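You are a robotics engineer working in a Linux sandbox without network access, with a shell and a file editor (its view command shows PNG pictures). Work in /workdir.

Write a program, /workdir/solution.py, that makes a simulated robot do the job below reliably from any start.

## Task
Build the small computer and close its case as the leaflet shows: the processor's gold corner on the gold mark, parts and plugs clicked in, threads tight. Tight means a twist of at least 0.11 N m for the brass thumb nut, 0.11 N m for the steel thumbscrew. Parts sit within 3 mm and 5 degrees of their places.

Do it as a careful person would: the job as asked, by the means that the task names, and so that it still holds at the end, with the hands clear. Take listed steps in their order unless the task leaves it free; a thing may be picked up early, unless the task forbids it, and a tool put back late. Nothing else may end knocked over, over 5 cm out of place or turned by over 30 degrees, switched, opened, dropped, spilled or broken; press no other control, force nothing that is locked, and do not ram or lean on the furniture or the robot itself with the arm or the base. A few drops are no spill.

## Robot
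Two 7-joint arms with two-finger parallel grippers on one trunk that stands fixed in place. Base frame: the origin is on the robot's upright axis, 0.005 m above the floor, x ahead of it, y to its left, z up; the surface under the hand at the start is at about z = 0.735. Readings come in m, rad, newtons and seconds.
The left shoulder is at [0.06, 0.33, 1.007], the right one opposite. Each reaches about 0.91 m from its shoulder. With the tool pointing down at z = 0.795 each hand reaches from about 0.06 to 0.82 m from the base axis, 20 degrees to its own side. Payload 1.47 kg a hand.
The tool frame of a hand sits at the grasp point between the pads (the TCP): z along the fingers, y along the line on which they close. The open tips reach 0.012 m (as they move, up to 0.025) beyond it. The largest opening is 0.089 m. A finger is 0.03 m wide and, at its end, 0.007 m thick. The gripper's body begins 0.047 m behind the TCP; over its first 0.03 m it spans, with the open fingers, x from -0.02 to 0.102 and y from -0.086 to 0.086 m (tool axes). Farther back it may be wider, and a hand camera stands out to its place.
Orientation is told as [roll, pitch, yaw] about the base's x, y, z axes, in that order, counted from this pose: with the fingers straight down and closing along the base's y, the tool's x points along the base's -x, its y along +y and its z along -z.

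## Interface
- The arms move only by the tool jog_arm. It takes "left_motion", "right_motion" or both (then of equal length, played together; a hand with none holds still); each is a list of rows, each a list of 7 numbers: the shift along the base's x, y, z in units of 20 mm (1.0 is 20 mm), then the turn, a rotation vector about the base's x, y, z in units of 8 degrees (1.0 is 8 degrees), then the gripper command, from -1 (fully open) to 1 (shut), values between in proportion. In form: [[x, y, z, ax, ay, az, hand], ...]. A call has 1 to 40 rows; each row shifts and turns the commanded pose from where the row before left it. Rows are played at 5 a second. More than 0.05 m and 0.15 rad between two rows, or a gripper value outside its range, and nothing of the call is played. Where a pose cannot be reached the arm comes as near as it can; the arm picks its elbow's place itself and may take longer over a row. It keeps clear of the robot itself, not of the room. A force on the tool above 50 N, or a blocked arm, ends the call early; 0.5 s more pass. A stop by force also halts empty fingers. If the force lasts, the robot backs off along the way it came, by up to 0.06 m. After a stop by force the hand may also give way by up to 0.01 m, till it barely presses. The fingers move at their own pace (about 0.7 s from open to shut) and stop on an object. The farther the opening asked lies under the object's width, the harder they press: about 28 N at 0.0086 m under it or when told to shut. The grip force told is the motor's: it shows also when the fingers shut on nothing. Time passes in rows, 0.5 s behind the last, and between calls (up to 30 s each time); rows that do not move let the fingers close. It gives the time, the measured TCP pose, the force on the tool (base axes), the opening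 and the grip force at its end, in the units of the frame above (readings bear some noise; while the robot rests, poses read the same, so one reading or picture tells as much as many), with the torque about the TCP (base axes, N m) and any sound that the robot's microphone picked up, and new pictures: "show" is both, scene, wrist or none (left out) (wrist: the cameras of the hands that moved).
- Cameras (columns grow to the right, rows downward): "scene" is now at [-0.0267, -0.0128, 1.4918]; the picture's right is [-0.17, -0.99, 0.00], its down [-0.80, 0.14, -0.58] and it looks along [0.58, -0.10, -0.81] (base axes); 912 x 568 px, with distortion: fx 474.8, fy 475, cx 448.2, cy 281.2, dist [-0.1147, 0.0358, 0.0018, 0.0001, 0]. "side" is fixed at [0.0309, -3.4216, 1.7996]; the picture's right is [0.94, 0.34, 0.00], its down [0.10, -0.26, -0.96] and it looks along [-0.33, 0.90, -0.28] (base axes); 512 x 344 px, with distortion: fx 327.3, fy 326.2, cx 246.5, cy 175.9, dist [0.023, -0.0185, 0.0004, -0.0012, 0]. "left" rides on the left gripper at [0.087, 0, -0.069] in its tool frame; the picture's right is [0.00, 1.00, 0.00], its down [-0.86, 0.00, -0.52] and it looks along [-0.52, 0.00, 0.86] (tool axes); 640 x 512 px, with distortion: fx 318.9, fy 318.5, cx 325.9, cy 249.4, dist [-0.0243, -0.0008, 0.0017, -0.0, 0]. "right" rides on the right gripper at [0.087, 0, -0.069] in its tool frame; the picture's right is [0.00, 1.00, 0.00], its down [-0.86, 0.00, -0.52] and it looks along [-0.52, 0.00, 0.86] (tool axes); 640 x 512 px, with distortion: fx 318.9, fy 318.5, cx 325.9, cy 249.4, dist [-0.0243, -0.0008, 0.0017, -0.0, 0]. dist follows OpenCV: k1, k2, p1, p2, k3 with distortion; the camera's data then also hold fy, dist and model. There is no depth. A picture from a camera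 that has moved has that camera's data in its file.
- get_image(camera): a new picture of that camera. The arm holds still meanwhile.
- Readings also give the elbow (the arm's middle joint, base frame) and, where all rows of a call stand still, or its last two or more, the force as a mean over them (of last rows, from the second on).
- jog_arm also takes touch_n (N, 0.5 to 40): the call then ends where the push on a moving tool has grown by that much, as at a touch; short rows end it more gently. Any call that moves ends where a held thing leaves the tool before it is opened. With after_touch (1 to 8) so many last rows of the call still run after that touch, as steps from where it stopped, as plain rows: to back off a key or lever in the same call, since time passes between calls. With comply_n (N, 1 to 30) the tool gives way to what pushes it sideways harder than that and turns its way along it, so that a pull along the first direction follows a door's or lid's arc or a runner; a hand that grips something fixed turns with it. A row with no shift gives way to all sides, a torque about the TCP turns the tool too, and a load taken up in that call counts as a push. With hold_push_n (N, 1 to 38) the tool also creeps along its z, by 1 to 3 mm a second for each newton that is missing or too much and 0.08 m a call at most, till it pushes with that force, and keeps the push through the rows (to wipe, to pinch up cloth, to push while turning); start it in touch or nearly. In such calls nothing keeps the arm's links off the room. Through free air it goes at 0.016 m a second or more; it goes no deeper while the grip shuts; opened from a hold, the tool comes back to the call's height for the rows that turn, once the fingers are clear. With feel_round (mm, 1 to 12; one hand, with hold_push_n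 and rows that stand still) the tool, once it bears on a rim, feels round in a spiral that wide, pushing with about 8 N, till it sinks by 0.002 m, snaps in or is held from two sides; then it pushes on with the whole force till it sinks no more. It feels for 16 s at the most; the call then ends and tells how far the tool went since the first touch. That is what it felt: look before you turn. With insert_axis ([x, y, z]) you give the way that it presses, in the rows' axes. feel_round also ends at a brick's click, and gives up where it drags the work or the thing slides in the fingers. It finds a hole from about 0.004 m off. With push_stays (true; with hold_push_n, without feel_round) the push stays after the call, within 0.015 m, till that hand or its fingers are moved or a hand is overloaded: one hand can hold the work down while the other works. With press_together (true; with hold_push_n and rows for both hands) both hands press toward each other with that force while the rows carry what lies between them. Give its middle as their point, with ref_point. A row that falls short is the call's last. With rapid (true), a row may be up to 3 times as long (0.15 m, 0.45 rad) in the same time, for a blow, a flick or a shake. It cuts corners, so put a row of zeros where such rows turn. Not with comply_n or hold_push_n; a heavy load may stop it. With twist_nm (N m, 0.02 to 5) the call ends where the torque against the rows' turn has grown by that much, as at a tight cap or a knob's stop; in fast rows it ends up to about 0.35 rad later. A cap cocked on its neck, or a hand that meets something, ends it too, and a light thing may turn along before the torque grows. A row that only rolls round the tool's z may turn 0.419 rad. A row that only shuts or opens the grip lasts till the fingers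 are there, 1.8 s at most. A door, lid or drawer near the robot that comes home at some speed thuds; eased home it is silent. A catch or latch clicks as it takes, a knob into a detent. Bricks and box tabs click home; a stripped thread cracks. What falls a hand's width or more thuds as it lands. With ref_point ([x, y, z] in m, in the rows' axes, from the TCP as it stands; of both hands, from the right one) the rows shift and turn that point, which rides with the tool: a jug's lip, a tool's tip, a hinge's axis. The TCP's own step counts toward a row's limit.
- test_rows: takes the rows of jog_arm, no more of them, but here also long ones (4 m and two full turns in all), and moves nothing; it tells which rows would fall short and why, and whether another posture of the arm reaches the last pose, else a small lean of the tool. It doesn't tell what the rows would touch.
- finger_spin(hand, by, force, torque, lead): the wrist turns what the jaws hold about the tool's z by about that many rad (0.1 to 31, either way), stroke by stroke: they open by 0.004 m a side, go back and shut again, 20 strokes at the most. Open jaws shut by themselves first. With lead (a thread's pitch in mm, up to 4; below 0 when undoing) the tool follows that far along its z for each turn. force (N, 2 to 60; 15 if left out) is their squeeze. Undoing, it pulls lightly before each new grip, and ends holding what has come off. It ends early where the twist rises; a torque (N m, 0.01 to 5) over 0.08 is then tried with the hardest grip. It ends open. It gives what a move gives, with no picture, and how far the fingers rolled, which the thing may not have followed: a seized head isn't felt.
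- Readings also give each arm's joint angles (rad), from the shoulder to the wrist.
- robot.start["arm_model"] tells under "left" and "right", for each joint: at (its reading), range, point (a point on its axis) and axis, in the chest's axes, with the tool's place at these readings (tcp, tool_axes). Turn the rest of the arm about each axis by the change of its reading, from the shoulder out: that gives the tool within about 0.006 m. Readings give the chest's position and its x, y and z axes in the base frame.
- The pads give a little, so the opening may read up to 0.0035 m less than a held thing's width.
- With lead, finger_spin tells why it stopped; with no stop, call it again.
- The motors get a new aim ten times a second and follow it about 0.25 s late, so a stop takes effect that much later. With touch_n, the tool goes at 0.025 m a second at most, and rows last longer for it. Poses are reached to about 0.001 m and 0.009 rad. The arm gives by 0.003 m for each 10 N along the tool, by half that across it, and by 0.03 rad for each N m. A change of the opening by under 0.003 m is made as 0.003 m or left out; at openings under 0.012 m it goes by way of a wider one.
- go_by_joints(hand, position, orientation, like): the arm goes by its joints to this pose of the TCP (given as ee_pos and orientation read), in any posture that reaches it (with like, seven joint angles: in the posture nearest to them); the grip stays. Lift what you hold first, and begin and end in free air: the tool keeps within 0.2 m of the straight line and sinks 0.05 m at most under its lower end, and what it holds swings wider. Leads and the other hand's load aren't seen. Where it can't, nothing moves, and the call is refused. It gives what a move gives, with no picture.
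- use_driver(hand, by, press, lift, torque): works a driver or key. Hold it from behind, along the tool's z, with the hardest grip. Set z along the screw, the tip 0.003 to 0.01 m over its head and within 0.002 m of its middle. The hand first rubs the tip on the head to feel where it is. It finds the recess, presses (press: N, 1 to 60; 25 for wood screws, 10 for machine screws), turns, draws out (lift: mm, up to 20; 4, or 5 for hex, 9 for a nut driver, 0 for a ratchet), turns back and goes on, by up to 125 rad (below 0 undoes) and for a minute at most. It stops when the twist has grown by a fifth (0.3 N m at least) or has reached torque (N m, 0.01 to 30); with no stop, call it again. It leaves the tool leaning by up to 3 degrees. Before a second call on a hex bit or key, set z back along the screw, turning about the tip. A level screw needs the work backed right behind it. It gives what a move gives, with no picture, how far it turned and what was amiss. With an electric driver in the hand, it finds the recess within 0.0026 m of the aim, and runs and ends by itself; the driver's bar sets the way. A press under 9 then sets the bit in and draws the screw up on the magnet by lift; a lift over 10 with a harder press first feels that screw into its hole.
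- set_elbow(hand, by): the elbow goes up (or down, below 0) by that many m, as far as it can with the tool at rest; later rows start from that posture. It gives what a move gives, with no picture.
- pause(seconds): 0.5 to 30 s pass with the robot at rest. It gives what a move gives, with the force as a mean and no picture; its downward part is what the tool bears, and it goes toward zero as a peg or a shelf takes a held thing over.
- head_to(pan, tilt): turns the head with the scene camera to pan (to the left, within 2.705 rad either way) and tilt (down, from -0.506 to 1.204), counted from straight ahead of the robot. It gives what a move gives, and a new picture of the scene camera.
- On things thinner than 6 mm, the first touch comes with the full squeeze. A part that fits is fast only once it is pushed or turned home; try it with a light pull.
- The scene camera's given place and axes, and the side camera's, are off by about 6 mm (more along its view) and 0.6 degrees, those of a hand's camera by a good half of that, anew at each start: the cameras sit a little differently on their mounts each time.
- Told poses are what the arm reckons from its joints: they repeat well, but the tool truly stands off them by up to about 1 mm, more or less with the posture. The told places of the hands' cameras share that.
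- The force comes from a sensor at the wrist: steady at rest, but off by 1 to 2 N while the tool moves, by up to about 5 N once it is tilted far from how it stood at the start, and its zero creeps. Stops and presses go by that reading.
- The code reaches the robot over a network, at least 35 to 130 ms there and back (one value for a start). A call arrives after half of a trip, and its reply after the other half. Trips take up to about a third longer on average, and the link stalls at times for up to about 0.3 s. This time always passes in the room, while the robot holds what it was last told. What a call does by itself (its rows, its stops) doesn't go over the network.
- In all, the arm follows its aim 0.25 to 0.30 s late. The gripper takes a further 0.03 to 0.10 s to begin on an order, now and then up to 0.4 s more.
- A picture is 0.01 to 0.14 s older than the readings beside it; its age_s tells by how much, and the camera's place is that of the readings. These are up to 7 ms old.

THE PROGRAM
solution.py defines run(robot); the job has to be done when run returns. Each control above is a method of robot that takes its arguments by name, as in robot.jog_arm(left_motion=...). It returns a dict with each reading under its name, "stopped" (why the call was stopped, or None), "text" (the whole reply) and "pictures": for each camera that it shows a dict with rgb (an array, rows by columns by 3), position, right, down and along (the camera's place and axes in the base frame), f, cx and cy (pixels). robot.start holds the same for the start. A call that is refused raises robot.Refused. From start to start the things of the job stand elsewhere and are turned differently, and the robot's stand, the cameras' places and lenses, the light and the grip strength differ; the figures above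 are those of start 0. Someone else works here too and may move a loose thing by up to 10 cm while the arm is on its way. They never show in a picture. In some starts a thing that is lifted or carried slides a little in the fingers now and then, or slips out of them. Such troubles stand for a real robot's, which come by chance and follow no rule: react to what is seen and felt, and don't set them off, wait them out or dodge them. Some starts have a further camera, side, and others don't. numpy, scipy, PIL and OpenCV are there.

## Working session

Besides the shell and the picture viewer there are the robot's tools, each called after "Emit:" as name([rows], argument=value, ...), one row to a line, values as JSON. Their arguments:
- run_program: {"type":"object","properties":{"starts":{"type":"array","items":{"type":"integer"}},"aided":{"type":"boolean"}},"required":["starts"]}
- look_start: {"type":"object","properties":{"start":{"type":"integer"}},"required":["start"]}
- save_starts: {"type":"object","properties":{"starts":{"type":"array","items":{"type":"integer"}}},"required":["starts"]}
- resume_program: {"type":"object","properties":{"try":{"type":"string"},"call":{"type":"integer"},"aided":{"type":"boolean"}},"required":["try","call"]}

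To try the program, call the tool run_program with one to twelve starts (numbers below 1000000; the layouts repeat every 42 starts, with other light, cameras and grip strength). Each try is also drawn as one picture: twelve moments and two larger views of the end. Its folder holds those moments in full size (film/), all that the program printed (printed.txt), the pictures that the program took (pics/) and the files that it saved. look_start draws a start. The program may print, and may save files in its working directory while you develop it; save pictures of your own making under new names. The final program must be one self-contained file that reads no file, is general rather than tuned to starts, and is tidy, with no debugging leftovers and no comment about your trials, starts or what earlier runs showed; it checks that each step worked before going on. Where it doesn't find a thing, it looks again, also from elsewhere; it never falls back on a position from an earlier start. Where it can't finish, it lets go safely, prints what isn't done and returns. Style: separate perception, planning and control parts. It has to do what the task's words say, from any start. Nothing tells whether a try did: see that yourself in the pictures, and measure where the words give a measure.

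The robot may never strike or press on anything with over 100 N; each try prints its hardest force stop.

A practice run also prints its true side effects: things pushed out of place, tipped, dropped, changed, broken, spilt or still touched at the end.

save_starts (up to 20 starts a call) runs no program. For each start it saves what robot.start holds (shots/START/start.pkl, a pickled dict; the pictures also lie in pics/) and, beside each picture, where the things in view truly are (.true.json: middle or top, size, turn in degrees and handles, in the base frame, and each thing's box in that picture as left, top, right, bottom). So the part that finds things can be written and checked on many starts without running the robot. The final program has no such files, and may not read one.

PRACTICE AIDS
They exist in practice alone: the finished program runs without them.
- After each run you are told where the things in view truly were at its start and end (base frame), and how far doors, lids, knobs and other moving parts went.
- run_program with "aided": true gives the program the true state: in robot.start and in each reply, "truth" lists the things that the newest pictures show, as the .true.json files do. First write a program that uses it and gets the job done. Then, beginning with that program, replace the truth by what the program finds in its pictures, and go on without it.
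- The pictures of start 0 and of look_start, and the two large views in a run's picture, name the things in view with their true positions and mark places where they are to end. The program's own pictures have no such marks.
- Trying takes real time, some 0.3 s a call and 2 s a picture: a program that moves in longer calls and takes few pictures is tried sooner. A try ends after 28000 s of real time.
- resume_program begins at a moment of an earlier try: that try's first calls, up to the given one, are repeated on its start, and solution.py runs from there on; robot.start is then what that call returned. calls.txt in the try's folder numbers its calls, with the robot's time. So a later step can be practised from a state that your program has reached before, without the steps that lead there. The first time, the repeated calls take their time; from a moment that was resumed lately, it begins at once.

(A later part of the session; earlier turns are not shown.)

```bash
cd /workdir && cat src/s_skills.py
```

```text
ATTEMPTS = 16
LEEWAY = 1.8 * MM  # how well the height of a held part is known
TIGHT = 0.16       # N m
LEAD_PULL = 8      # N, the most that a plug may pull on its lead
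LEAST_STROKES, MOST_STROKES, STROKE_ANGLES = 6, 60, np.linspace(0, STROKE, 15)
CASE_GRIP, CASE_DRAW = pinch((-112, -25, 19), -Z, X, 2)[0], 0.037
BOARD_TOUCH = pinch((-78, 35, BOARD_TOP), -Z, Y, 0)[0]
CELL_ROLLS = [20 * DEG] * 22  # the round cell clicks in only one way up
WIDE_STATIONS = (-0.15, -0.5), (0.15, -0.17), (0.15, 0.17), (-0.15, 0.5)  # camera places, as shares of its height
CLOSE_STATIONS = (-0.1, -0.2), (-0.1, 0.2), (0.2, 0)


@dataclass
class Overview:
    """A hand's views of the bench from when a part still lay at a pose."""
    part: Part = None
    T: np.ndarray = None
    hand: Hand = None
    views: list = ()
    lifted: bool = False


class Builder:
    """The skills of the two hands. Each one checks its result and raises Failed if that is amiss."""

    def __init__(self, robot):
        readings = dict(robot.start)
        self.hands = [Hand(robot, side, readings) for side in ("left", "right")]
        self.scene = Scene(parts_in_order())
        self.planner = Planner(self.scene, self.hands)
        self.search_distances = itertools.cycle((0.38, 0.3, 0.5))
        self.overview, self.case_drawn = Overview(), False

    def holder(self):
        """The hand that holds a part, if one does."""
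        return next((hand for hand in self.hands if hand.part), None)

    def look(self, hand):
        return hand.look(self.planner.partner(hand))

    def look_at_case(self, *hands):
        """A view by each hand, with the arms' errors taken out by the look of the case."""
        for hand in hands:
            hand.correct(inverse(hand.error))
        views = [self.look(hand) for hand in hands]
        for hand, view, change in zip(hands, views, self.scene.anchor(views)):
            hand.correct(change)
            view.correct(change)
        return views

    def rise(self, hand):
        """Lifts a hand until it is clear of everything."""
        if hand.at_lead and not hand.part:
            self.withdraw(hand)
        clear = self.planner.way_up(hand)
        if gap(clear, hand.aim)[0] > 0:
            hand.glide(clear, rest=0)

    def go(self, hand, *poses):
        """Brings a hand to the first pose from above, in a posture that suits the later ones too."""
        self.rise(hand)
        if not self.planner.partner(hand).part:
            self.park(self.planner.partner(hand))
        plan = functools.partial(self.planner.route, hand, poses)
        try:
            if not hand.travel(plan):
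                self.park(hand)
                if not hand.travel(plan):
                    raise Blocked(f"the {hand.side} arm has no free way")
            if gap(hand.aim, poses[0])[0] > 0.003:
                hand.glide(poses[0], touch_n=8)
        except Blocked:
            self.planner.failures.append((hand, poses[:2][-1]))
            raise

    def carry(self, hand, goal, then):
        """Takes the held part to a goal, from where the tool will go on through other poses."""
        self.park(self.planner.partner(hand))
        way = self.planner.carrying(hand.part, hand.part.T, goal)
        if not way:
            return self.go(hand, goal @ hand.grip.T, *then)
        guard = {"touch_n": LEAD_PULL} if hand.part.has_lead else {}
        hand.glide(*(T @ hand.grip.T for T in way), pace=0.08, **guard)

    def is_parked(self, hand):
        return gap(hand.T, self.planner.parking(hand))[0] < 0.03

    def park(self, hand):
        if not self.is_parked(hand):
            self.rise(hand)
            hand.travel(lambda: self.planner.route(hand, [self.planner.parking(hand)]))

    def prepare_to_view(self, hand):
        self.park(self.planner.partner(hand))
        self.rise(hand)
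        hand.set_opening(0)

    def view_from(self, hand, target, sights):
        """A view from the first of some sights that the hand gets to, in a list that is empty if it gets to none."""
        self.rise(hand)
        return [self.look(hand)] if hand.travel(lambda: self.planner.route_to_see(hand, target, sights)) else []

    def view_from_above(self, hand, target, distance):
        sights = [(bearing(180, tilt), distance + further, [bearing(side)])
                  for further in (0, 0.06) for tilt in (0, 15, 30) for side in (0, -50, 50)]
        return self.view_from(hand, target, sights)

    def view_bench(self, hand, distance=0.45):
        """Views of the hand's half of the bench."""
        self.prepare_to_view(hand)
        inner, outer = (0.1, 0.4) if hand.side == "left" else (-0.16, -0.42)
        return [view for x, y in ((-0.17, outer), (0.14, outer), (0.19, inner), (-0.17, inner))
                for view in self.view_from_above(hand, apply(self.scene.case.T, (x, y, 0)), distance)]

    def view_case(self, hand):
        """Views of the case from all sides."""
        yaw, side, views = yaw_of(self.scene.case.T) / DEG, 1 if hand.side == "left" else -1, []
        for azimuth, tilt, toward in ((180, 30, 60), (90, 30, 0), (0, 15, 0), (-90, 15, -90), (150, 30, -135)):
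            sights = [(bearing(yaw + side * azimuth, tilt * share), distance, [bearing(yaw + side * toward * share)])
                      for share in (1, 0.6) for distance in (0.27, 0.31, 0.35, 0.39)]
            views += self.view_from(hand, apply(self.scene.case.T, (0, 0.02, 0.02)), sights)
        return views

    def view_under_hood(self, hand):
        """Views into the open side of the hood, while that stands on the bench."""
        T = self.scene.hood.T
        sights = [(bearing(yaw_of(T) / DEG, tilt), distance, [-Z, T[:3, 1], -T[:3, 1]]) for tilt in (55, 40) for distance in (0.32, 0.42)]
        return [view for y in (-0.09, 0.09) if not self.scene.hood.seated for view in self.view_from(hand, apply(T, (0.05, y, 0)), sights)]

    def view_touching(self, hand):
        """A view of the case while the finger tips touch its board: it ties the camera to the fingers."""
        T = self.scene.case.T @ BOARD_TOUCH.T
        self.go(hand, backward(T, 0.012), T)
        touched = hand.touch(-Z * 0.02, 2.5, 0.006)
        view = self.look(hand)
        view.touch = apply(hand.T, Z * tip_reach(0)) if touched else None
        return view

    def survey(self):
        """Finds the case, calibrates both cameras on it and finds everything else."""
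        left, scene = self.hands[0], self.scene
        self.park(self.hands[1])
        left.set_opening(0)
        if not any(scene.find_case(self.view_from_above(left, np.array((x, y, BENCH_HEIGHT)), 0.45))
                   for x, y in ((0.52, 0.05), (0.6, -0.05), (0.42, 0), (0.55, 0.15))):
            raise Failed("the case was not found")
        views = [view for hand in self.hands for view in self.view_bench(hand) + self.view_case(hand)]
        if not scene.calibrate(views, (7, 7, 8), (0.3, 0.3, 2)):
            raise Failed("the cameras could not be calibrated")
        if not scene.find_fixtures(views):
            views += [view for hand in self.hands for view in self.view_bench(hand, 0.55)]
            if not scene.find_fixtures(views):
                raise Failed("the hood or a holder was not found")
        scene.calibrate(views + [self.view_touching(hand) for hand in self.hands[::-1]], 1.5, 0.2)
        for part in sorted(scene.parts, key=lambda part: -np.prod(part.bounds.half)):
            if part.T is None:
                scene.find(part, views)
            elif part.shape is PROCESSOR:
                scene.orient(part, views)

    def view_round(self, point, height, stations=CLOSE_STATIONS, hand=None):
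        """Views from stations above and round a place on the bench, by the nearer hand unless one is named."""
        hand = hand or self.hands[int(point[1] < 0)]
        self.prepare_to_view(hand)
        return [view for place in point[:2] + height * np.array(stations)
                for view in self.view_from_above(hand, np.r_[place, self.scene.level], height)]

    def take_overview(self, hand, part):
        """Looks at the bench before a part is first lifted, so that the part can be traced if it falls."""
        last = self.overview
        if part is self.scene.hood:
            self.overview = Overview()
        elif last.part is not part or not last.lifted and np.any(np.greater(gap(last.T, part.T), (0.006, 0.2))):
            views = self.view_round((part.centre + self.scene.case.centre) / 2, 0.45, WIDE_STATIONS, hand)
            self.overview = Overview(part, part.T, hand, views)
            self.scene.follow_case(views)

    def find_in(self, part, views, trace=None):
        """Finds a part in some views, after a closer look if they leave a doubt; tells whether it was found."""
        merit = self.scene.find(part, views, trace)
        if LEAST_MERIT < merit < SURE_MERIT:
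            merit = self.scene.find(part, views + self.view_round(part.centre, 0.24 + part.size), trace)
        return merit > LEAST_MERIT

    def track_down(self, part):
        """Looks for a part where the bench has changed since the overview; tells whether it was found."""
        hand, pairs = self.overview.hand, []
        self.prepare_to_view(hand)
        for earlier in self.overview.views:
            if hand.travel(functools.partial(self.planner.route_to, hand, earlier.joints)):
                pairs.append((self.look(hand), earlier))
        views = [view for view, _ in pairs]
        self.scene.follow_case(views)
        trace = Trace(part, self.overview.T, pairs, self.scene.bench.placed, self.scene.scenery(part))
        views += [view for spot in trace.spots for view in self.view_round(spot, 0.28 + part.size)]
        note_trace(self, part, pairs, views)  #DEV
        return self.find_in(part, views, trace)

    def search(self, part, views=()):
        """Looks for a part that has left its place: by its trace, round that place, then all over the bench."""
        part.home, part.origin = part.home or part.origin, None
        scene, views = self.scene, list(views)
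        if self.overview.part is part and self.overview.lifted and self.track_down(part):
            return
        if part.T is not None:
            views += self.view_round(part.centre, 0.33 + part.size)
            standing = flat_pose(*part.T[:2, 3], scene.level, yaw_of(part.T))
            if part is scene.hood and not part.home and scene.find_near(part, [standing], 90, views):
                part.astray = False
                return
            if scene.find(part, views) > SURE_MERIT:
                return
        distance = next(self.search_distances)
        views += [view for hand in self.hands for view in self.view_bench(hand, distance) + self.view_under_hood(hand)]
        part.astray = not self.find_in(part, views)
        if part.astray:
            part.misses.clear()
            raise Failed(f"the {part.name} was not found")

    def confirm_neighbours(self, part):
        """Looks whether the loose parts beside a part lie where they were seen; those that do not are forgotten."""
        near = [other for other in self.scene.loose_parts() if other is not part and other.placed.distance(part.centre) < part.size + 0.03]
        views = near and self.view_round(part.centre, 0.28 + part.size)
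        for other in near:
            if self.scene.follow_resting(other, views) < 0.35 or other.placed.clearance(part.placed) < -0.004:
                other.T = None
        return all(other.T is not None for other in near)

    def back_off(self, hand, part, reason):
        """Gives up a grasp, and notes that it failed."""
        self.planner.failures.append((hand, hand.aim))
        part.misses.append(part.T)
        part.astray = True
        hand.jog([backward(hand.aim, APPROACH)], touch_n=7)
        raise Failed(reason)

    def grasp(self, stance, part):
        """Goes in along the fingers, shuts them and checks that they hold the part. If not, it may lie a little deeper."""
        hand, excess = stance.hand, 0.002
        if part.shape is PROCESSOR or self.planner.partner(hand).part:  # The processor's board stands out round its lid, and a part in the other hand cannot give way.
            excess = 0.0036
        if hand.jog([stance.tool(part.T, 0.035)], rest=0, touch_n=8)["short"]:
            self.back_off(hand, part, "the hand did not get to it")
        hand.at_lead = part.has_lead
        for deeper in (0, 0.002):
            T = stance.tool(part.T, -deeper)
            if hand.touch((T - hand.aim)[:3, 3], 6, 0.02) and gap(hand.T, T)[0] > 0.003 + deeper:
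                self.back_off(hand, part, "the fingers met something")
            hand.set_opening(0)
            if max(-0.004, MM - stance.grip.width) < hand.width - stance.grip.width < excess:
                break
            if hand.width < MM:
                hand.jog([backward(hand.aim, 0.003)])
            hand.set_opening(stance.opening)
        else:
            self.back_off(hand, part, "the fingers missed it")
        centred = twist_between(T, hand.T) * (1, 0, 1, 0, 1, 0)
        hand.part, hand.grip, hand.fumbles = part, Grip(twisted(stance.grip.T, centred), stance.grip.width), 0
        part.origin, part.home = part.home, None

    def lift(self, hand, height):
        """Lifts the held part with a light pull. If it does not come, it is on its thread already or else it is let go."""
        part, low = hand.part, hand.aim
        part.engaged = False
        for _ in range(2):
            if not hand.jog([shift(z=height) @ low], touch_n=14)["stopped"] and (hand.aim - hand.T)[2, 3] < 0.007:
                return
            hand.jog([low], pace=0.03)
            part.engaged = self.scene.is_on_thread(part)
            if part.engaged:
                return
        hand.let_go(min(hand.width + 0.008, WIDEST))
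        self.back_off(hand, part, f"the {part.name} is caught")

    def pick(self, part, plan):
        """Picks a part up after a close look, in the stance that `plan` gives; tells that stance."""
        views = []
        for least_support, leeway in ((0.44, 0.004), (0.4, 0.004), (0, 0.006), (0, 0.012)):
            if part.T is None or part.astray:
                self.search(part, views)
            stance, planned = plan(), part.T
            if stance is None:
                part.astray = True
                part.misses.append(part.T)
                if not part.home and self.planner.is_free(part) and self.confirm_neighbours(part):
                    self.drag(part)
                self.planner.graze = min(self.planner.graze + 0.5 * MM, 2 * MM)
                raise Failed(f"the fingers have no room to take the {part.name}")
            hand, T = stance.hand, stance.tool(part.T)
            log("  pick", hand.side, [*part.grips, *part.spare_grips, stance.grip].index(stance.grip), "cost %.2f width %.1f open %.1f" % (stance.cost, stance.grip.width * 1e3, stance.opening * 1e3), pp(T))  #DEV
            self.take_overview(hand, part)
            self.rise(hand)
< truncated lines 293-396 >
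... self.move_hood_from(part)
        elif part.attempts < 0.7 * ATTEMPTS:
            for screw in self.scene.parts[-2:]:
                self.locate(screw)
                self.move_from_case(screw)

    def see_held(self, hand, views):
        """Finds how the part sits in the fingers, if the views show that."""
        if self.scene.stands_out(hand.part):
            self.scene.follow_held(hand.part, views, hand.T @ shift(z=0.015))
        self.scene.orient(hand.part, views)
        hand.grip = Grip(inverse(hand.part.T) @ hand.T, hand.grip.width)

    def hand_over(self, giver, costs):
        """Passes the held part to the other hand, or sets it aside if that cannot take it."""
        part, taker = giver.part, self.planner.partner(giver)
        self.see_held(giver, [self.look(giver)])
        takings = sorted(self.planner.takings(part, giver, giver.grip, costs), key=lambda taking: taking.cost)[:6]
        meetings = [(*self.planner.meeting(giver, taking), taking) for taking in takings]
        meeting, cost, taking = min(meetings, key=lambda option: option[1] + option[2].cost, default=(None, np.inf, None))
        if not np.isfinite(cost):
            self.set_aside(giver)
            return self.planner.failures.append((giver, giver.aim))
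        log("  hand over", (*part.grips, *part.spare_grips).index(taking.grip), "cost %.2f + %.2f" % (taking.cost, cost), pp(meeting @ giver.grip.T), pp(taking.tool(meeting)))  #DEV
        self.carry(giver, meeting, [meeting @ giver.grip.backed(APPROACH)])
        self.rise(taker)
        taker.set_opening(taking.opening)
        later = self.planner.carrying(part, part.T, self.scene.case.T @ part.seat)
        self.go(taker, taking.tool(part.T, 0.035) @ shift(z=-0.075), *map(taking.tool, [part.T, *later]))
        taker.glide(taking.tool(part.T, 0.035))
        view = self.look(taker)
        self.see_held(giver, [self.look(giver), view])
        if part.shape is not CELL:
            sight = facing(unit(part.centre - view.eye), Z, part.centre)
            self.scene.follow(part, [view], (1.2, 1.2, 0.5), 0.7, sight, (3, 3, 2, 1, 1, 1))
        if gap(meeting, part.T)[1] > 20 * DEG:
            raise Failed(f"the {part.name} is held otherwise than it seemed")
        if part.shape is PROCESSOR:  # with nothing firm behind it, the finger tips would ride over its low edge
            taking.grip = Grip(taking.grip.backed(-0.002), taking.grip.width)
        self.grasp(taking, part)
        giver.let_go(min(giver.grip.width + GIVING_SLACK, WIDEST))
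        giver.jog([backward(giver.aim, 2 * APPROACH)])
        giver.at_lead = False
        if part.shape is PROCESSOR:
            self.see_held(taker, [self.look(taker)])

    def watch(self, hand):
        """Turns the other hand's camera on a held part; tells that hand."""
        watcher = self.planner.partner(hand)
        self.rise(watcher)
        watcher.set_opening(0)
        watcher.travel(lambda: self.planner.route_to_watch(hand))
        log("  watch", "NOWATCH" * int(self.is_parked(watcher)))  #DEV
        return watcher

    def line_up(self, hand, place):
        """Brings the held part close over its place in the case, as both cameras see it."""
        part, watcher = hand.part, self.watch(hand)
        for _ in range(3):
            self.see_held(hand, self.look_at_case(hand, watcher))
            error = twist_between(self.scene.case.T @ place, part.T)
            log("  over seat", tw(self.scene.case.T @ place, part.T))  #DEV
            if gap(self.scene.case.T @ place, part.T)[1] > 15 * DEG:
                raise Failed(f"the {part.name} is held otherwise than it seemed")
            if np.hypot(*error[:2]) < 0.003 and np.linalg.norm(error[3:5]) < 3 * DEG:
                break
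            hand.glide(shift(z=part.depth + HOVER) @ self.scene.case.T @ place @ hand.grip.T, touch_n=9)
        hand.glide(shift(z=part.depth + 0.002) @ self.scene.case.T @ place @ hand.grip.T, pace=0.02, rest=2)

    def lower(self, hand, seat, zero):
        """Lowers the held part until it rests in its seat. Where it sticks it is wiggled ever wider; past the rim it is also pushed."""
        part, home = hand.part, seat @ hand.grip.T
        rim, floor = home[2, 3] + part.depth - LEEWAY, home[2, 3] + part.rest + part.drop + LEEWAY
        lowest, free = np.inf, True
        for radius in np.array((0, 0.6, 1.2, 1.8, 2.6)) * MM:
            if radius:
                hand.wiggle(shift(z=(hand.T - home)[2, 3]) @ home, radius)
                free, lowest = hand.T[2, 3] < lowest - 0.8 * MM, min(lowest, hand.T[2, 3])
                log("  wiggled %.1f" % (radius * 1e3), tw(seat, part.T), hand._reading("moment"))  #DEV
                hand.ease()
            if free and lowest > floor:
                hand.touch(Z * ((home - hand.T)[2, 3] - 0.003), 3, 0.006 + part.depth / 20)
                lowest = min(lowest, hand.T[2, 3])
                log("  down?", tw(seat, part.T))  #DEV
            if part.clicks and lowest < rim + MM * bool(radius):
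                lowest = min(lowest, self.press(hand, zero, home[2, 3] - 0.002, 22))
            past_rim = lowest < rim and not part.has_lead and part.shape is not SCREW
            if hand.clicked or lowest < floor and (radius > MM or past_rim):
                return
        hand.glide(shift(z=part.depth + HOVER) @ home, pace=0.03)
        raise Failed(f"the {part.name} did not go into its seat")

    def press(self, hand, zero, floor, most):
        """Presses down, harder step by step, until there is a click or the tool has sunk to a height. Tells how low it got."""
        force = 7
        while force <= most and not hand.clicked and hand.T[2, 3] > floor:
            before = hand.T[2, 3]
            hand.bear_down(force, zero)
            log("    pressed", force, hand.force - zero, hand._reading("moment"), "sank %.1f" % ((before - hand.T[2, 3]) * 1e3), "over floor %.1f" % ((hand.T[2, 3] - floor) * 1e3), hand.clicked)  #DEV
            force += 5 * (hand.T[2, 3] > before - 1.2 * MM)
        lowest = hand.T[2, 3]
        hand.ease()
        return lowest

    def roll(self, hand, seat, angle):
        """Turns the cell by an angle in its holder."""
        middle = seat @ shift(*hand.part.middle)
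        upright = min((seat @ grip.T for grip in hand.part.grips[2:]), key=lambda T: gap(T, hand.T)[1])
        back, forth = (middle @ turn(X * side * angle / 2) @ inverse(middle) @ upright for side in (-1, 1))
        hand.set_opening(0.012)
        hand.glide(back, rest=0)
        if not hand.clicked:
            hand.set_opening(0)
            hand.glide(shift(z=0.004) @ back, shift(z=0.004) @ forth)

    def click_in(self, hand, seat, zero):
        """Presses the held part home and tells whether it clicked. If not, it must rest squarely and be fit for a press on its top."""
        part = hand.part
        for angle in itertools.takewhile(lambda _: not hand.clicked, [0] + CELL_ROLLS * (part.shape is CELL)):
            if angle:
                self.roll(hand, seat, angle)
            self.press(hand, zero, hand.T[2, 3] - 0.006, part.most)
        if not hand.clicked:
            part.T = resting = shift(z=part.rest) @ seat
            self.see_held(hand, [self.look(each) for each in self.hands])
            if not part.presses or np.any(np.greater(gap(resting, part.T), (0.0025, 3.5 * DEG))):
                hand.touch(Z * part.depth, 5, 0.01)
                hand.ease()
                if not hand.clicked:
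                    raise Failed(f"the {part.name} did not click in")
        return hand.clicked

    def withdraw(self, hand):
        """Lifts the opened fingers off a part. A plug's lead may hang on them, so they first slide out from under it."""
        if not hand.at_lead:
            return hand.glide(shift(z=0.04) @ hand.aim, pace=0.05)
        low, hand.at_lead = hand.aim, False
        for x, y in ((-20, 0), (-35, 0), (-35, -6), (10, 0), (-45, 0)):
            hand.jog([shift(*self.scene.case.T[:3, :3] @ (x, y, 3) * MM) @ low], touch_n=7)
            if not hand.touch(Z * 0.09, 4, 0.025):
                return
            hand.jog([shift(z=low[2, 3] - hand.aim[2, 3]) @ hand.aim], touch_n=7)
        raise Stuck("the lead is caught on the fingers")

    def press_home(self, part):
        """Clicks in a part that rests in its seat, with the finger tips on its top; tells whether it clicked."""
        stance = self.planner.pressing(part)
        if stance is None:
            return False
        hand, T = stance.hand, stance.tool(self.scene.case.T @ part.seat)
        self.rise(hand)
        hand.set_opening(stance.grip.width)
        self.go(hand, shift(z=0.012) @ T, T)
        zero, hand.clicked = hand.force, False
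        hand.touch(-Z * 0.015, 3, 0.01)
        log("  top at", tw(T, hand.T))  #DEV
        if (hand.T - T)[2, 3] < part.rest + 2 * LEEWAY:
            self.press(hand, zero, hand.T[2, 3] - 0.007, part.most)
        hand.glide(shift(z=0.03) @ hand.aim, pace=0.05)
        return hand.clicked

    def start_thread(self, hand):
        """Turns the held part onto its thread, and tries with a light pull whether that holds it."""
        hand.jog([hand.loaded(hand.part.T @ turn(-Z * angle) @ hand.grip.T, 3 * Z) for angle in STROKE_ANGLES])
        hand.ease()
        low = hand.aim
        if not hand.touch(Z * 0.008, 4, 0.01):
            raise Failed(f"the {hand.part.name} did not take its thread")
        hand.jog([low], pace=0.03)

    def screw_down(self, hand, seat):
        """Starts the thread, then turns stroke by stroke with a new grip on its axis. Tells whether it ran down and ended tight."""
        part = hand.part
        self.park(self.planner.partner(hand))
        self.start_thread(hand)
        log("  started", tw(seat, part.T))  #DEV
        axes = [facing(seat[:3, 2], side * hand.T[:3, 0], seat[:3, 3]) for side in (1, -1)]
        axis, grip = min(itertools.product(axes, part.grips), key=lambda pair: gap(pair[0] @ pair[1].T, hand.T)[1] + 0.01 * pair[1].cost)
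        arc, stops = [axis @ turn(Z * angle) @ grip.T for angle in STROKE_ANGLES], []
        log("  centre by", tw(hand.T, arc[0]))  #DEV
        while len(stops) < MOST_STROKES and (stops[-2:] != [True, True] or gap(hand.T, arc[-1])[1] > STROKE / 2):
            hand.set_opening(grip.width + 0.008)
            hand.glide(*(T for T in arc if gap(T, arc[-1])[1] < gap(hand.T, arc[-1])[1]), rest=0)
            hand.set_opening(0)
            m0 = hand._reading("moment")  #DEV
            stops.append(bool(hand.jog(arc[-2::-1], rest=0, twist_nm=TIGHT)["stopped"]))
            log("  stroke", len(stops), stops[-1], "turned %.2f" % gap(hand.T, arc[-1])[1], "F", hand.force, "M", m0, hand._reading("moment") - m0)  #DEV
        hand.let_go(grip.width + 0.008)
        return LEAST_STROKES * (not part.engaged) < len(stops) < MOST_STROKES

    def check_seat(self, part, place):
        """Whether a part that was let go is seen to lie in its place."""
        views = self.look_at_case(*(hand for hand in self.hands if not self.is_parked(hand)))
        part.T = self.scene.case.T @ place
        support = self.scene.follow(part, views, 1, 1)
        if not part.rest:
            self.scene.orient(part, views)
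        log("  RESULT", part.name, tw(self.scene.case.T @ place, part.T))  #DEV
        return support > 0.4 and self.scene.is_in_place(part)

    def put_in(self, stance):
        """Sets the held part into its seat, fastens it there and checks that."""
        hand, part, case = stance.hand, stance.hand.part, self.scene.case
        place = part.seat @ stance.twin
        log("  seat", "cost %.2f open %.1f" % (stance.cost, stance.opening * 1e3), pp(case.T @ place @ hand.grip.T))  #DEV
        if part.shape is POWER_PLUG:
            self.carry(hand, case.T @ part.meeting, [])
            self.see_held(hand, self.look_at_case(hand, self.watch(hand)))
        if not part.engaged:
            self.carry(hand, case.T @ shift(-part.standoff, 0, part.depth + HOVER) @ place, [stance.tool(case.T @ part.seat), *stance.later])
            self.line_up(hand, place)
        seat, zero = case.T @ place, hand.force
        hand.clicked, part.origin = False, ("case", shift(z=part.rest / 2) @ place)
        if not part.engaged:
            self.lower(hand, seat, zero)
        log("  FELT", part.name, tw(seat, part.T))  #DEV
        part.seated = self.screw_down(hand, seat) if part.threaded else part.clicks and self.click_in(hand, seat, zero)
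        hand.let_go(min(stance.opening, hand.grip.width + 0.012))
        self.withdraw(hand)
        in_place = self.check_seat(part, place)
        if not part.rest:
            part.seated = in_place
        elif part.clicks and not hand.clicked:
            part.seated = False
            part.seated = self.press_home(part)
        if not part.seated:
            part.astray = True
            self.scene.orient(part, [], doubted=self.scene.is_in_place(part, 0.005))
            raise Failed(f"the {part.name} is not fast in its seat")
        self.park(self.planner.partner(hand))

    def take_stock(self, part):
        """Makes sure of what the hands hold after a failure, and of where a part is."""
        for hand in self.hands:
            if hand.part:
                hand.fumbles += 1
                hand.set_opening(0)
                self.lift(hand, 0.01)
            most_fumbles = 2 if self.planner.is_free(part) else ATTEMPTS
            if hand.part and (hand.part is not part or part.engaged or hand.fumbles > most_fumbles):
                self.set_aside(hand)
        if self.holder():
            part.astray = False
        elif not part.seated and (part.T is None or part.astray):
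            self.search(part)
            part.seated = not part.rest and self.scene.is_in_place(part)

    def bring_in(self, part):
        """Takes a part to its seat, from where it lies or from the hand that has it."""
        if not self.holder():
            self.make_room(part)
        costs = self.planner.costs_to_seat(part)
        for _ in range(5):
            hand = self.holder() or self.pick(part, lambda: self.planner.picking(part, costs)).hand
            stance = self.planner.seating(part, hand, hand.grip)
            if stance:
                return self.put_in(stance)
            self.hand_over(hand, costs)
        raise Failed(f"no grip was found that can seat the {part.name}")

    def install(self, part):
        part.attempts += 1
        self.take_stock(part)
        if not part.seated:
            self.bring_in(part)
        part.home, part.astray = ("case", self.scene.nearest_place(part)), False
        self.scene.move(self.scene.case, self.scene.case.T)
        self.planner.failures.clear()

    def stand_clear(self):
        """Lays down whatever is still held and takes both hands away."""
        for hand in self.hands:
            if hand.part:
                self.set_aside(hand)
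        for hand in self.hands:
            self.park(hand)
```

```bash
cd /workdir && sed -n 290,398p src/s_skills.py
```

```text
            log("  pick", hand.side, [*part.grips, *part.spare_grips, stance.grip].index(stance.grip), "cost %.2f width %.1f open %.1f" % (stance.cost, stance.grip.width * 1e3, stance.opening * 1e3), pp(T))  #DEV
            self.take_overview(hand, part)
            self.rise(hand)
            hand.set_opening(stance.opening)
            self.go(hand, backward(T, APPROACH), T, *stance.later)
            views = [self.look(hand)]
            part.astray = self.scene.follow_resting(part, views) <= least_support * (not part.home)
            if not part.astray:
                self.scene.orient(part, views)
            if not part.astray and np.all(np.less(gap(planned, part.T), (leeway, 0.15))):
                self.grasp(stance, part)
                self.overview.lifted, self.planner.graze = True, 0.0
                self.lift(hand, 0.01 if stance.later else 0.03)
                return stance
        raise Failed(f"it could not be told where the {part.name} lies")

    def lay_down(self, hand):
        """Lowers the held part until it touches, and lets it go."""
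        hand.touch(-Z * 0.25, 2.5, 0.008)
        hand.let_go(min(hand.grip.width + 0.014, WIDEST))
        hand.jog([backward(hand.aim, APPROACH)], touch_n=7)

    def set_aside(self, hand):
        """Lays the held part down in a free place on the bench, a plug in its berth, or else where it is."""
        part, planner, case = hand.part, self.planner, self.scene.case.T
        if planner.is_free(part):
            self.rise(hand)
            T = planner.free_place(hand)
            if T is not None:
                self.go(hand, shift(z=0.015) @ T @ hand.grip.T, T @ hand.grip.T)
        elif part.has_lead:
            is_away = gap(part.T, case @ part.berth)[0] > 0.03
            way = planner.carrying(part, part.T, case @ part.meeting) if is_away else []
            way += [shift(z=0.008) @ case @ part.berth] * planner.can_lay(hand, case @ part.berth)
            hand.jog([T @ hand.grip.T for T in way], touch_n=LEAD_PULL)
        log("  set aside", pp(hand.T))  #DEV
        self.lay_down(hand)
        part.astray, part.origin = True, part.origin if part.engaged else None

    def drag(self, part):
        """Drags a loose part toward the open, with the finger tips pressed lightly on its top."""
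        stance = self.planner.dragging(part)
        if stance:
            hand, T = stance.hand, stance.tool(part.T)
            step = (stance.later[0] - T)[:3, 3]
            log("  nudge", hand.side, pp(T), step * 1e3)  #DEV
            self.rise(hand)
            hand.set_opening(0)
            self.go(hand, backward(T, 0.02), T, *stance.later)
            zero = hand.force
            if hand.touch(T[:3, 2] * 0.026, 2.5, 0.01):
                hand.bear_down(4, zero)
                hand.touch(step, 12, 0.02)
                part.T = shift(*step) @ part.T
            hand.jog([backward(hand.aim, APPROACH)], touch_n=7)

    def draw_case(self):
        """Slides the case a little toward the robot, by its front wall."""
        hand, case = self.hands[1], self.scene.case
        T, self.case_drawn, self.overview = case.T @ CASE_GRIP.T, True, Overview()
        log("  draw case")  #DEV
        self.rise(hand)
        hand.set_opening(0.014)
        self.go(hand, backward(T, 0.035), T)
        self.look_at_case(hand)
        if not hand.touch((T - hand.aim)[:3, 3], 6, 0.02):
            hand.set_opening(0)
            hand.jog([case.T @ shift(x=-CASE_DRAW) @ CASE_GRIP.T], pace=0.02)
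            hand.ease()
            self.scene.move(case, case.T @ shift(x=(hand.T - T)[:3, 3] @ case.T[:3, 0]))
            hand.set_opening(0.014)
        hand.glide(backward(hand.aim, APPROACH))
        self.scene.follow(case, self.view_case(hand), (2, 2, 0), (0, 0, 0.7))

    def locate(self, part):
        """Makes sure of where a part lies, and draws the case off it if it is caught behind that."""
        hood = self.scene.hood
        if part.T is None or part.astray:
            self.search(part)
        if self.scene.is_behind_case(part) and not (self.case_drawn or hood.seated):
            if self.planner.picking_cost(part, hood.T) > DESPERATE_COST:
                self.draw_case()

    def move_hood_from(self, part):
        """Moves the hood if it stands over a part or too close to it."""
        planner, hood = self.planner, self.scene.hood
        if not hood.seated and HOOD_BULK.at(hood.T).distance(part.centre) < 0.12:
            cost = planner.picking_cost(part, hood.T)
            if cost > CRAMPED_COST - 1 and cost > planner.picking_cost(part, shift(y=-1) @ hood.T) + 1:
                stance = self.pick(hood, lambda: planner.hood_removal(part))
                stance.hand.glide(*stance.later, pace=0.08)
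                self.lay_down(stance.hand)

    def move_from_case(self, screw):
        """Sets a screw aside if it would be hard to get at beside the closed case."""
        planner, hood = self.planner, self.scene.hood
        now, later = (planner.picking_cost(screw, T) for T in (hood.T, self.scene.case.T @ hood.seat))
        if later > SET_ASIDE_COST + 1 and now <= later + 1 or later > max(CRAMPED_COST, now + 1):
            any_grip = dict.fromkeys(planner.costs_to_seat(screw), 0)
            self.set_aside(self.pick(screw, lambda: planner.picking(screw, any_grip)).hand)

    def make_room(self, part):
        """Clears the way to a part. Before the hood goes on, that is tried for the screws."""
        if part is not self.scene.hood:
            self.locate(self.scene.hood)
            self.locate(part)
            self.move_hood_from(part)
        elif part.attempts < 0.7 * ATTEMPTS:
            for screw in self.scene.parts[-2:]:
```

```bash
cd /workdir && cat src/r_hand.py src/t_job.py src/c0_gripper.py
```

```text
# ======================================================================================
# Control: the hands, and the skills built from their moves
# ======================================================================================

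TOOL_DOWN = pose(np.diag([-1.0, 1.0, -1.0]))


def orientation_of(T):
    """A tool pose's roll, pitch and yaw as the robot counts them. Where they are not unique, any of them will do."""
    with warnings.catch_warnings():
        warnings.simplefilter("ignore")
        return Rotation.from_matrix((T @ TOOL_DOWN)[:3, :3]).as_euler("xyz")


class Failed(Exception):
    """A step did not work out."""


class Blocked(Failed):
    """A hand did not get through."""


class Refusal(Blocked):
    """The robot would not make a move."""


class Stuck(Exception):
    """A hand cannot get free, so the arms must not move any more."""


class Hand:
    """One arm with its gripper and camera. Both hands share the robot's latest readings."""

    def __init__(self, robot, side, readings):
        self.robot, self.side, self.readings = robot, side, readings
        chest = pose(Rotation.from_matrix(np.array(readings["chest axes"]).T).as_matrix(), readings["chest position"])
        self.kinematics = Kinematics(robot.start["arm_model"][side], chest)
        self.mount, self.error = np.eye(4), np.eye(4)
        self.aim, self.opening = self.T, self.width
        self.part, self.grip, self.fumbles = None, None, 0
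        self.clicked, self.at_lead = False, False
        self.trail, self.refusals = collections.deque(maxlen=8), []

    def _reading(self, name):
        return np.array(self.readings[f"{self.side}_{name}"], float)

    @property
    def T(self):
        told = pose(Rotation.from_euler("xyz", self._reading("orientation")).as_matrix(), self._reading("ee_pos"))
        return self.error @ told @ TOOL_DOWN

    @property
    def joints(self):
        return self._reading("joint angles")

    @property
    def force(self):
        return self._reading("force")

    @property
    def width(self):
        return float(np.clip(self._reading("width"), 0, WIDEST))

    @property
    def load(self):
        """The box round the held part, in the tool's frame."""
        return self.part.bounds.at(inverse(self.grip.T)) if self.part else None

    @property
    def placed(self):
        return gripper_shape(self.width + bool(self.part) * MM).at(self.T)

    def correct(self, change):
        """Takes in by how much the tool truly stands off its reading; that holds until the arm swings elsewhere."""
        self.error, self.aim = rigid(change @ self.error), rigid(change @ self.aim)
        if self.part:
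            self.part.T = self.T @ inverse(self.grip.T)

    def _call(self, control, aim=None, **arguments):
        """Runs a control. The robot goes on from `aim`, or from where the tool is if the call ended early."""
        try:
            reply = getattr(self.robot, control)(**arguments)
        except self.robot.Refused as refusal:
            log("REFUSED", self.side, control, self.joints, {k: np.array(v) for k, v in arguments.items()}, self.readings["left_joint angles"], self.readings["right_joint angles"])  #DEV
            raise Refusal(f"the robot refused a move: {refusal}") from refusal
        self.readings.update(reply)
        reply["short"] = bool(reply["stopped"]) or any("out of reach" in name for name in reply)
        self.aim = self.T if aim is None or reply["short"] else aim
        if self.part:
            self.part.T = self.T @ inverse(self.grip.T)
        heard = str(reply.get("heard"))
        self.clicked = heard.rfind("snap") > heard.rfind("pop") or self.clicked and "pop" not in heard
        log_call(self, control, aim, arguments, reply)  #DEV
        if self.part and self.width < 0.5 * MM:
            self.part.astray, self.part = True, None
            raise Failed("it slipped out of the fingers")
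        if self.part and self.at_lead and self.width < self.grip.width - 1.8 * MM:
            self.grip, self.fumbles = Grip(shift(z=0.02) @ self.grip.T, self.width), np.inf
            raise Failed("the fingers have slid from the plug onto its lead")
        if self.part and self.width < self.grip.width - 6 * MM:
            self.grip, self.fumbles = Grip(self.grip.T, self.width), np.inf
            raise Failed("it has twisted in the fingers")
        return reply

    def jog(self, targets, pace=0.2, rest=1, **options):
        """Moves straight through the poses at a pace in m/s, then rests for some rows."""
        grip, rows, before = float(np.clip(1 - self.opening / (WIDEST / 2), -1, 1)), [], self.aim
        for T in targets:
            step = step_between(before, T)
            count = int(np.ceil(max(np.linalg.norm(step[:3]) / (0.2 * pace), np.linalg.norm(step[3:]) / 0.12, 1e-6)))
            rows += [[*(step / count / np.repeat((0.02, 8 * DEG), 3)).tolist(), grip]] * count
            before = T
        rows += [[0.0] * 6 + [grip]] * rest
        for first in range(0, len(rows), 40):
            reply = self._call("jog_arm", before, **{f"{self.side}_motion": rows[first:first + 40]}, **options)
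            if reply["short"]:
                break
        return reply

    def glide(self, *targets, **options):
        """Moves straight through free air."""
        if self.jog(targets, **options)["short"]:
            raise Blocked(f"the {self.side} hand was stopped on its way")

    def swing(self, *route, halvings=4):
        """Goes through postures by the joints. With a load the robot refuses some wide swings; those are made in halves."""
        for joints in route:
            self.correct(inverse(self.error))
            start, T = self.joints, self.kinematics.forward(joints)[0][0]
            try:
                if self._call("go_by_joints", T, hand=self.side, position=T[:3, 3].tolist(),
                              orientation=orientation_of(T).tolist(), like=joints.tolist())["short"]:
                    raise Blocked(f"the {self.side} arm was stopped on its way")
                self.trail.append(start)
            except Refusal:
                if not halvings:
                    self.refusals.append(start + 0.3 * unit(joints - start))
                    raise
                self.swing((start + joints) / 2, joints, halvings=halvings - 1)

    def travel(self, plan):
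        """Takes the route that `plan` gives, and a new one from where the robot refuses it. Tells whether there was one."""
        self.refusals = []
        while route := plan():
            try:
                self.swing(*route)
                return True
            except Refusal:
                if len(self.refusals) > 4:
                    raise
        return False

    def touch(self, step, force, pace):
        """Goes on by a step, up to a touch; tells whether there was one."""
        return self.jog([shift(*step) @ self.aim], pace, touch_n=force)["short"]

    def loaded(self, T, force):
        """The aim at which the springy arm stands at a pose with that much more force on the tool."""
        return stepped(T, -self.kinematics.give(self.joints) @ force)

    def wiggle(self, T, radius):
        """Circles round a pose, out to a radius and back, while pressing down lightly."""
        ways = [min(1, 3 * share, 3 - 3 * share) * bearing(1080 * share) for share in np.linspace(0, 1, 25)]
        self.jog([self.loaded(shift(*radius * way) @ T, 3.5 * Z - 1.5 * way) for way in ways], rest=2)

    def bear_down(self, force, zero):
        """Presses straight down with about that force."""
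        if self.jog([self.loaded(self.aim, force * Z + zero - self.force)], pace=0.02, rest=2)["stopped"] and not self.clicked:
            raise Blocked(f"the {self.side} hand was jolted as it pressed")

    def ease(self):
        """Takes all force off without moving."""
        self.jog([self.T], pace=0.04, rest=2)

    def set_opening(self, opening):
        if abs(opening - self.opening) > MM:
            self.opening = opening
            self.jog([])

    def let_go(self, opening):
        self.part = None
        self.set_opening(opening)

    def look(self, partner):
        picture = self.robot.get_image(camera=self.side)["pictures"][self.side]
        view = View(picture, self.mount, Shape.join([self.placed, partner.placed]), self.joints)
        view.told = self.error @ view.told
        save_view(view, self)  #DEV
        return view
SETBACKS = Failed, ValueError, IndexError, cv2.error  # the last three come of views that show nothing of use


def persist(skill, *arguments):
    """Tries a skill until it works; if it never does, the last failure stands."""
    for attempts_left in reversed(range(ATTEMPTS)):
        try:
            return skill(*arguments)
        except SETBACKS:
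            log("FAILED", traceback.format_exc(0 if isinstance(sys.exc_info()[1], Failed) else 9).strip())  #DEV
            if not attempts_left:
                raise


def run(robot):
    builder = Builder(robot)
    try:
        try:
            persist(builder.survey)
            for part in builder.scene.parts:
                persist(builder.install, part)
        except SETBACKS as failure:
            print(f"Gave up, as {failure}.")
        persist(builder.stand_clear)
    except (*SETBACKS, Stuck) as failure:
        print(f"The hands stay where they are, as {failure}.")
    missing = [part.name for part in builder.scene.parts if not part.seated]
    print(f"Not done: {', '.join(missing)}." if missing else "The computer is built and its case is closed.")
BLACK, DARK, GREY, STEEL, WHITE = (22, 22, 22), (48, 48, 50), (135, 138, 148), (150, 150, 145), (215, 212, 200)
BOARD_GREEN, CARD_GREEN, RED, BLUE = (25, 70, 38), (30, 100, 50), (175, 35, 32), (45, 90, 175)
BRASS, ORANGE, BENCH_BLUE, ZINC = (175, 130, 45), (180, 100, 40), (125, 170, 205), (105, 108, 105)
NICKEL, COPPER = (150, 142, 125), (105, 60, 20)

WIDEST = 0.0888  # opening of a gripper
CAMERA_ON_TOOL = facing((-0.517, 0, 0.856), Y, (0.087, 0, -0.069))


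def strut(a, b, thickness, width):
    """A link of the gripper between two points (y, z) in mm."""
    a, b = np.array(a), np.array(b)
    link = box(width, np.linalg.norm(b - a) + 0.8 * thickness, thickness, DARK, sharp=False)
    return moved(shift_mm(0, *(a + b) / 2) @ turn(X * np.arctan2(*(b - a)[::-1])), link)


def tip_reach(opening):
    """How far the finger tips stand beyond the TCP: they swing on links 55 mm long."""
    return np.sqrt(0.055 ** 2 - (opening / 2 - 0.009) ** 2) - 0.0299


@functools.lru_cache(200)
def gripper_shape(opening):
    """The hand in its tool frame; the two pads come first."""
    h, t = opening / 2 / MM, tip_reach(opening) / MM
    pivot, knuckle, elbow = (h + 9.5, t - 45), (h + 26, t - 60), (48 + h - h * h / 170, -42 - 0.2 * h - h * h / 125)
    finger = (box(31, (h, h + 6.8), (t - 39, t), DARK, sharp=False)
              + box(17, (h + 6, h + 13), (t - 42, t - 6), DARK, sharp=False)
              + strut(pivot, knuckle, 14, 17) + strut(knuckle, elbow, 12, 14) + strut(pivot, (20, -76), 13, 27))
    body = (box((-24, 31), 102, (-77, -48), WHITE, sharp=False) + box(98, 106, (-150, -77), WHITE, sharp=False)
            + rod(0, 0, (-250, -150), 90, WHITE, sharp=False))
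    camera = box(29, 30, 29, DARK, sharp=False) + box((-70, 0), 14, 14, DARK, sharp=False)
    fingers = [solid for pair in zip(finger, moved(turn(Z * np.pi), finger)) for solid in pair]
    return Shape.of(fingers, body, moved(shift_mm(94, 0, -82) @ turn(Y * -31 * DEG), camera))
```

```bash
cd /workdir && cat dev/t_lean.py; cat dev/withdraws.py; cat /tmp/w.py; grep -n "def power_plug" -A28 src/c2_parts.py; grep -n "def pinch" -A22 src/c2_parts.py src/c0_gripper.py
```

```text
exec(open('/workdir/dev/lab.py').read()); exec(open('/workdir/dev/fake.py').read())
log=lambda *a:None
B,S,P,p=state(153,'sound')
for n in (800,):
    d=pickle.load(open('runs/036_start153/t_%d_sound-card.pkl'%n,'rb'))
    for t,x in zip(S.things,d['things']): t.T=x[0]
    p.T=d['things'][S.things.index(p)][3][-1]; p.home=None
    t=time.time(); st=P.picking(p,P.costs_to_seat(p))
    print(n,pp(inverse(S.case.T)@p.T),st and (st.hand.side,round(st.cost,2),st.grip.width,st.opening,pp(st.grip.T)),time.time()-t)
print([( (m*1e3).round(),c.round(2),round(w*1e3,1)) for m,c,w in waists(p)])
sc=S.finger_obstacles(p,0)
for g in loose_grips(p,sc):
    sts=[(h.side[0],round(s.cost,1),round(s.opening*1e3)) for h in B.hands for s in P.stances(p,p.T,h,g,backward,[],p.twins[:1])]
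    print(round(g.width*1e3,1),round(g.cost,1),(apply(g.T,Z*tip_reach(g.width))*1e3).round(),g.T[:3,2].round(2),sts)
import re,glob
for f in sorted(glob.glob('/workdir/runs/03[1356]*/log.txt')):
    L=open(f).read().split('\n'); part=''; out=[]
    for i,l in enumerate(L):
        if l.startswith('PART'): part=l[5:l.index('cpu')]
        if 'plug' in part and l.startswith('  FELT'):
            j=next((k for k in range(i,len(L)) if 'anchor' in L[k] or L[k].startswith('FAILED')),len(L))
            seg=L[i:j]; ups=[s for s in seg if "'touch_n': 4" in s]; sl=[s for s in seg if "'touch_n': 7" in s]
            k=max(k for k in range(i) if 'over seat' in L[k]); F=re.search(r'F \[(.*?)\]',L[k+1]).group(1)
            out.append('%s F[%s] tries %d first slide %s'%(part[:5],' '.join(F.split()),len(ups),'STOP' if sl and 'TOUCH' in sl[0] else 'ok'))
    print(f.split('/')[3],' | '.join(out))
import re,glob,pickle,numpy as np,sys
for r in sys.argv[1:]:
    f='/workdir/runs/%s/log.txt'%r; C=pickle.load(open('/workdir/runs/%s/cal.pkl'%r,'rb'))[1][:3,:3]
    L=open(f).read().split('\n'); i=max(k for k,l in enumerate(L) if l.startswith('  FELT power'))
    j=next((k for k in range(i,len(L)) if 'anchor' in L[k]),len(L)); seg=L[i:j]
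    k=next(k for k,s in enumerate(seg) if "'touch_n': 7" in s); out=[]; p0=None
    for s in seg[k-1:]:
        m=re.search(r' p \[(.*?)\] err .* F \[(.*?)\] w ([\d.]+)',s)
        if not m: continue
        p,F=(np.array(m.group(n).split(),float)@C for n in (1,2)); p0=p if p0 is None else p0
        out.append('%s(%d %d %d|%.0f %.0f %.0f)%s'%('U' if "': 4" in s else '',*(p-p0).round(),*F,'!' if 'TOUCH' in s else ''))
    s=max(k for k in range(i) if L[k].startswith('  seat'))
    print(r,' '.join(L[s].split()[4:5]+L[s].replace(']','').split()[-2:-1]),' '.join(out))
189:def power_plug():
190-    deep, shallow = (top_pinch((-4, 0, z), Y, 10.6, -0.7 * X) for z in (14.5, 17))
191-    return plug("power plug", POWER_PLUG, (22.2, -48.6), (57, -159, 50.7), (20, -115, 62), (2, 0, 7),
192-                grips=deep[:2] + shallow[2:],
193-                spare_grips=(pinch((31, 3.3, 14.6), Y, Z, 29.3)
194-                             + pinch((33, 1.8, 14.6), unit(Y + 0.14 * X), Z, 29.3, 2.5)))
195-
196-
197-def disks():
198-    return [Part(f"{name} disk", DISK, ((0, 90),), twins=turns(2), home=("disk holder", shift_mm(place, 0, 5)),
199-                 seat=shift_mm(x, y, 11.8), depth=36.2 * MM, rest=1.5 * MM,
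200-                 grips=top_pinch(78 * Z, X, 7), presses=pinch((0, 0, 100), -Z, Y, 0))
201-            for name, (x, y), place in zip(("rear", "middle", "front"), BAY_PLACES, (-40, 0, 40))]
202-
203-
204-def case_hood():
205-    return Part("hood", HOOD, seat=shift_mm(2, 2, 5), depth=118 * MM, grips=top_pinch((-10, 0, 128), X, 17.4))
206-
207-
208-def thumbscrews():
209-    bites = (0, 13.5, 0, 0), (0, 17.3, 0, 0.2), (0, 18.5, 0, 0.8), (6.5, 18, 26, 1), (6.5, 20.5, 26, 1.5)
210-    return [Part(f"{name} thumbscrew", SCREW, ((0, 90), (0, 59), OVERTURNED), twins=turns(12),
211-                 seat=shift_mm(x, y, 115), depth=8.3 * MM, rest=3.9 * MM, threaded=True,
212-                 grips=[grip for x, z, lean, cost in bites
213-                        for grip in pinch((x, 0, z), -bearing(180, lean), Y, 18, cost)],
214-                 spare_grips=(pinch((6, 0, 0.3), X, Y, 18) + pinch((4, 0, 26), X, Y, 18) + pinch((0, 0, 7), Z, Y, 3.5)
215-                              + pinch((4, 0, -8.7), X, Y, 3.5) + pinch((10, 0, 20), bearing(0, 121), Y, 18)))
216-            for name, (x, y) in zip(("left", "right"), SCREW_PLACES)]
217-
src/c2_parts.py:87:def pinch(tips, along, closing, width, cost=0.0, slant=(0, 0, 0)):
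src/c2_parts.py-88-    """The two grips, one for each side of the camera, that put the finger tips at a point (mm)."""
src/c2_parts.py-89-    tcp = np.array(tips) * MM - along * tip_reach(width * MM)
src/c2_parts.py-90-    return [Grip(facing(along, side * np.cross(closing, along), tcp), width * MM, cost, slant) for side in (1, -1)]
src/c2_parts.py-91-
src/c2_parts.py-92-
src/c2_parts.py-93-def top_pinch(tips, closing, width, slant=(0, 0, 0)):
src/c2_parts.py-94-    """Grips from straight above, and leaning ones that let the arm reach further."""
src/c2_parts.py-95-    ways = [(-Z, 0)] + [(unit(side * np.cross(closing, Z) - Z), 0.4) for side in (-0.4, 0.4)]
src/c2_parts.py-96-    return [grip for along, cost in ways for grip in pinch(tips + (8 + 3 * cost) * Z + 8 * along, along, closing, width, cost, slant)]
src/c2_parts.py-97-
src/c2_parts.py-98-
src/c2_parts.py-99-def turns(count, axis=Z, height=0):
src/c2_parts.py-100-    return [shift_mm(z=height) @ turn(axis * 2 * np.pi * k / count) @ shift_mm(z=-height) for k in range(count)]
src/c2_parts.py-101-
src/c2_parts.py-102-
src/c2_parts.py-103-UPRIGHT, OVERTURNED, ON_SIDES = (0, 0), (180, 0), ((90, 0), (-90, 0))
src/c2_parts.py-104-FAN_TURNS = [face @ side for face in turns(2) for side in turns(4, X, 30)]
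src/c2_parts.py-105-CELL_TURNS = [face @ side for face in turns(2) for side in turns(12, X, 10)]
src/c2_parts.py-106-
src/c2_parts.py-107-
src/c2_parts.py-108-def processor():
src/c2_parts.py-109-    by_sides = pinch((0, 0, 1.1), -Z, Y, 38) + pinch((0, 0, 1.1), -Z, X, 38)
```

```bash
cd /workdir && python3 /tmp/w.py $(ls runs | grep -E '^03[356]_' ) 2>&1 | cut -c1-420; ls runs/036_start147 | head -20; ls runs/036_start147/film
```

```text
033_start112 16.8 -0.1 (0 0 0|-2 -1 -2) (-3 0 1|2 -2 -2)! U(-3 0 1|1 -2 -3)! (-3 0 1|2 -3 -3) (-5 0 1|3 -3 -2)! U(-4 1 1|3 -3 -4)! (-5 0 1|3 -3 -3) (-9 -1 1|-1 -1 -1)! U(-10 0 91|-1 -1 -1)
Traceback (most recent call last):
  File "/tmp/w.py", line 4, in <module>
    L=open(f).read().split('\n'); i=max(k for k,l in enumerate(L) if l.startswith('  FELT power'))
                                    ~~~^^^^^^^^^^^^^^^^^^^^^^^^^^^^^^^^^^^^^^^^^^^^^^^^^^^^^^^^^^^
ValueError: max() iterable argument is empty
cal.pkl
calls.txt
f_069_processor.pkl
f_069_processor_holder.pkl
f_081_processor.pkl
f_091_processor.pkl
f_106_cooler.pkl
f_117_cooler.pkl
f_123_cooler.pkl
f_139_rear-thumb-nut.pkl
f_144_rear-thumb-nut.pkl
f_154_rear-thumb-nut.pkl
f_168_rear-thumb-nut.pkl
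f_276_rear-thumb-nut.pkl
f_289_front-thumb-nut.pkl
f_294_front-thumb-nut.pkl
f_306_front-thumb-nut.pkl
f_312_front-thumb-nut.pkl
f_319_front-thumb-nut.pkl
f_333_front-thumb-nut.pkl
00_0s.png
01_37s.png
02_104s.png
03_187s.png
04_267s.png
05_418s.png
06_574s.png
07_876s.png
08_1023s.png
09_1197s.png
10_1474s.png
11_1687s.png
```

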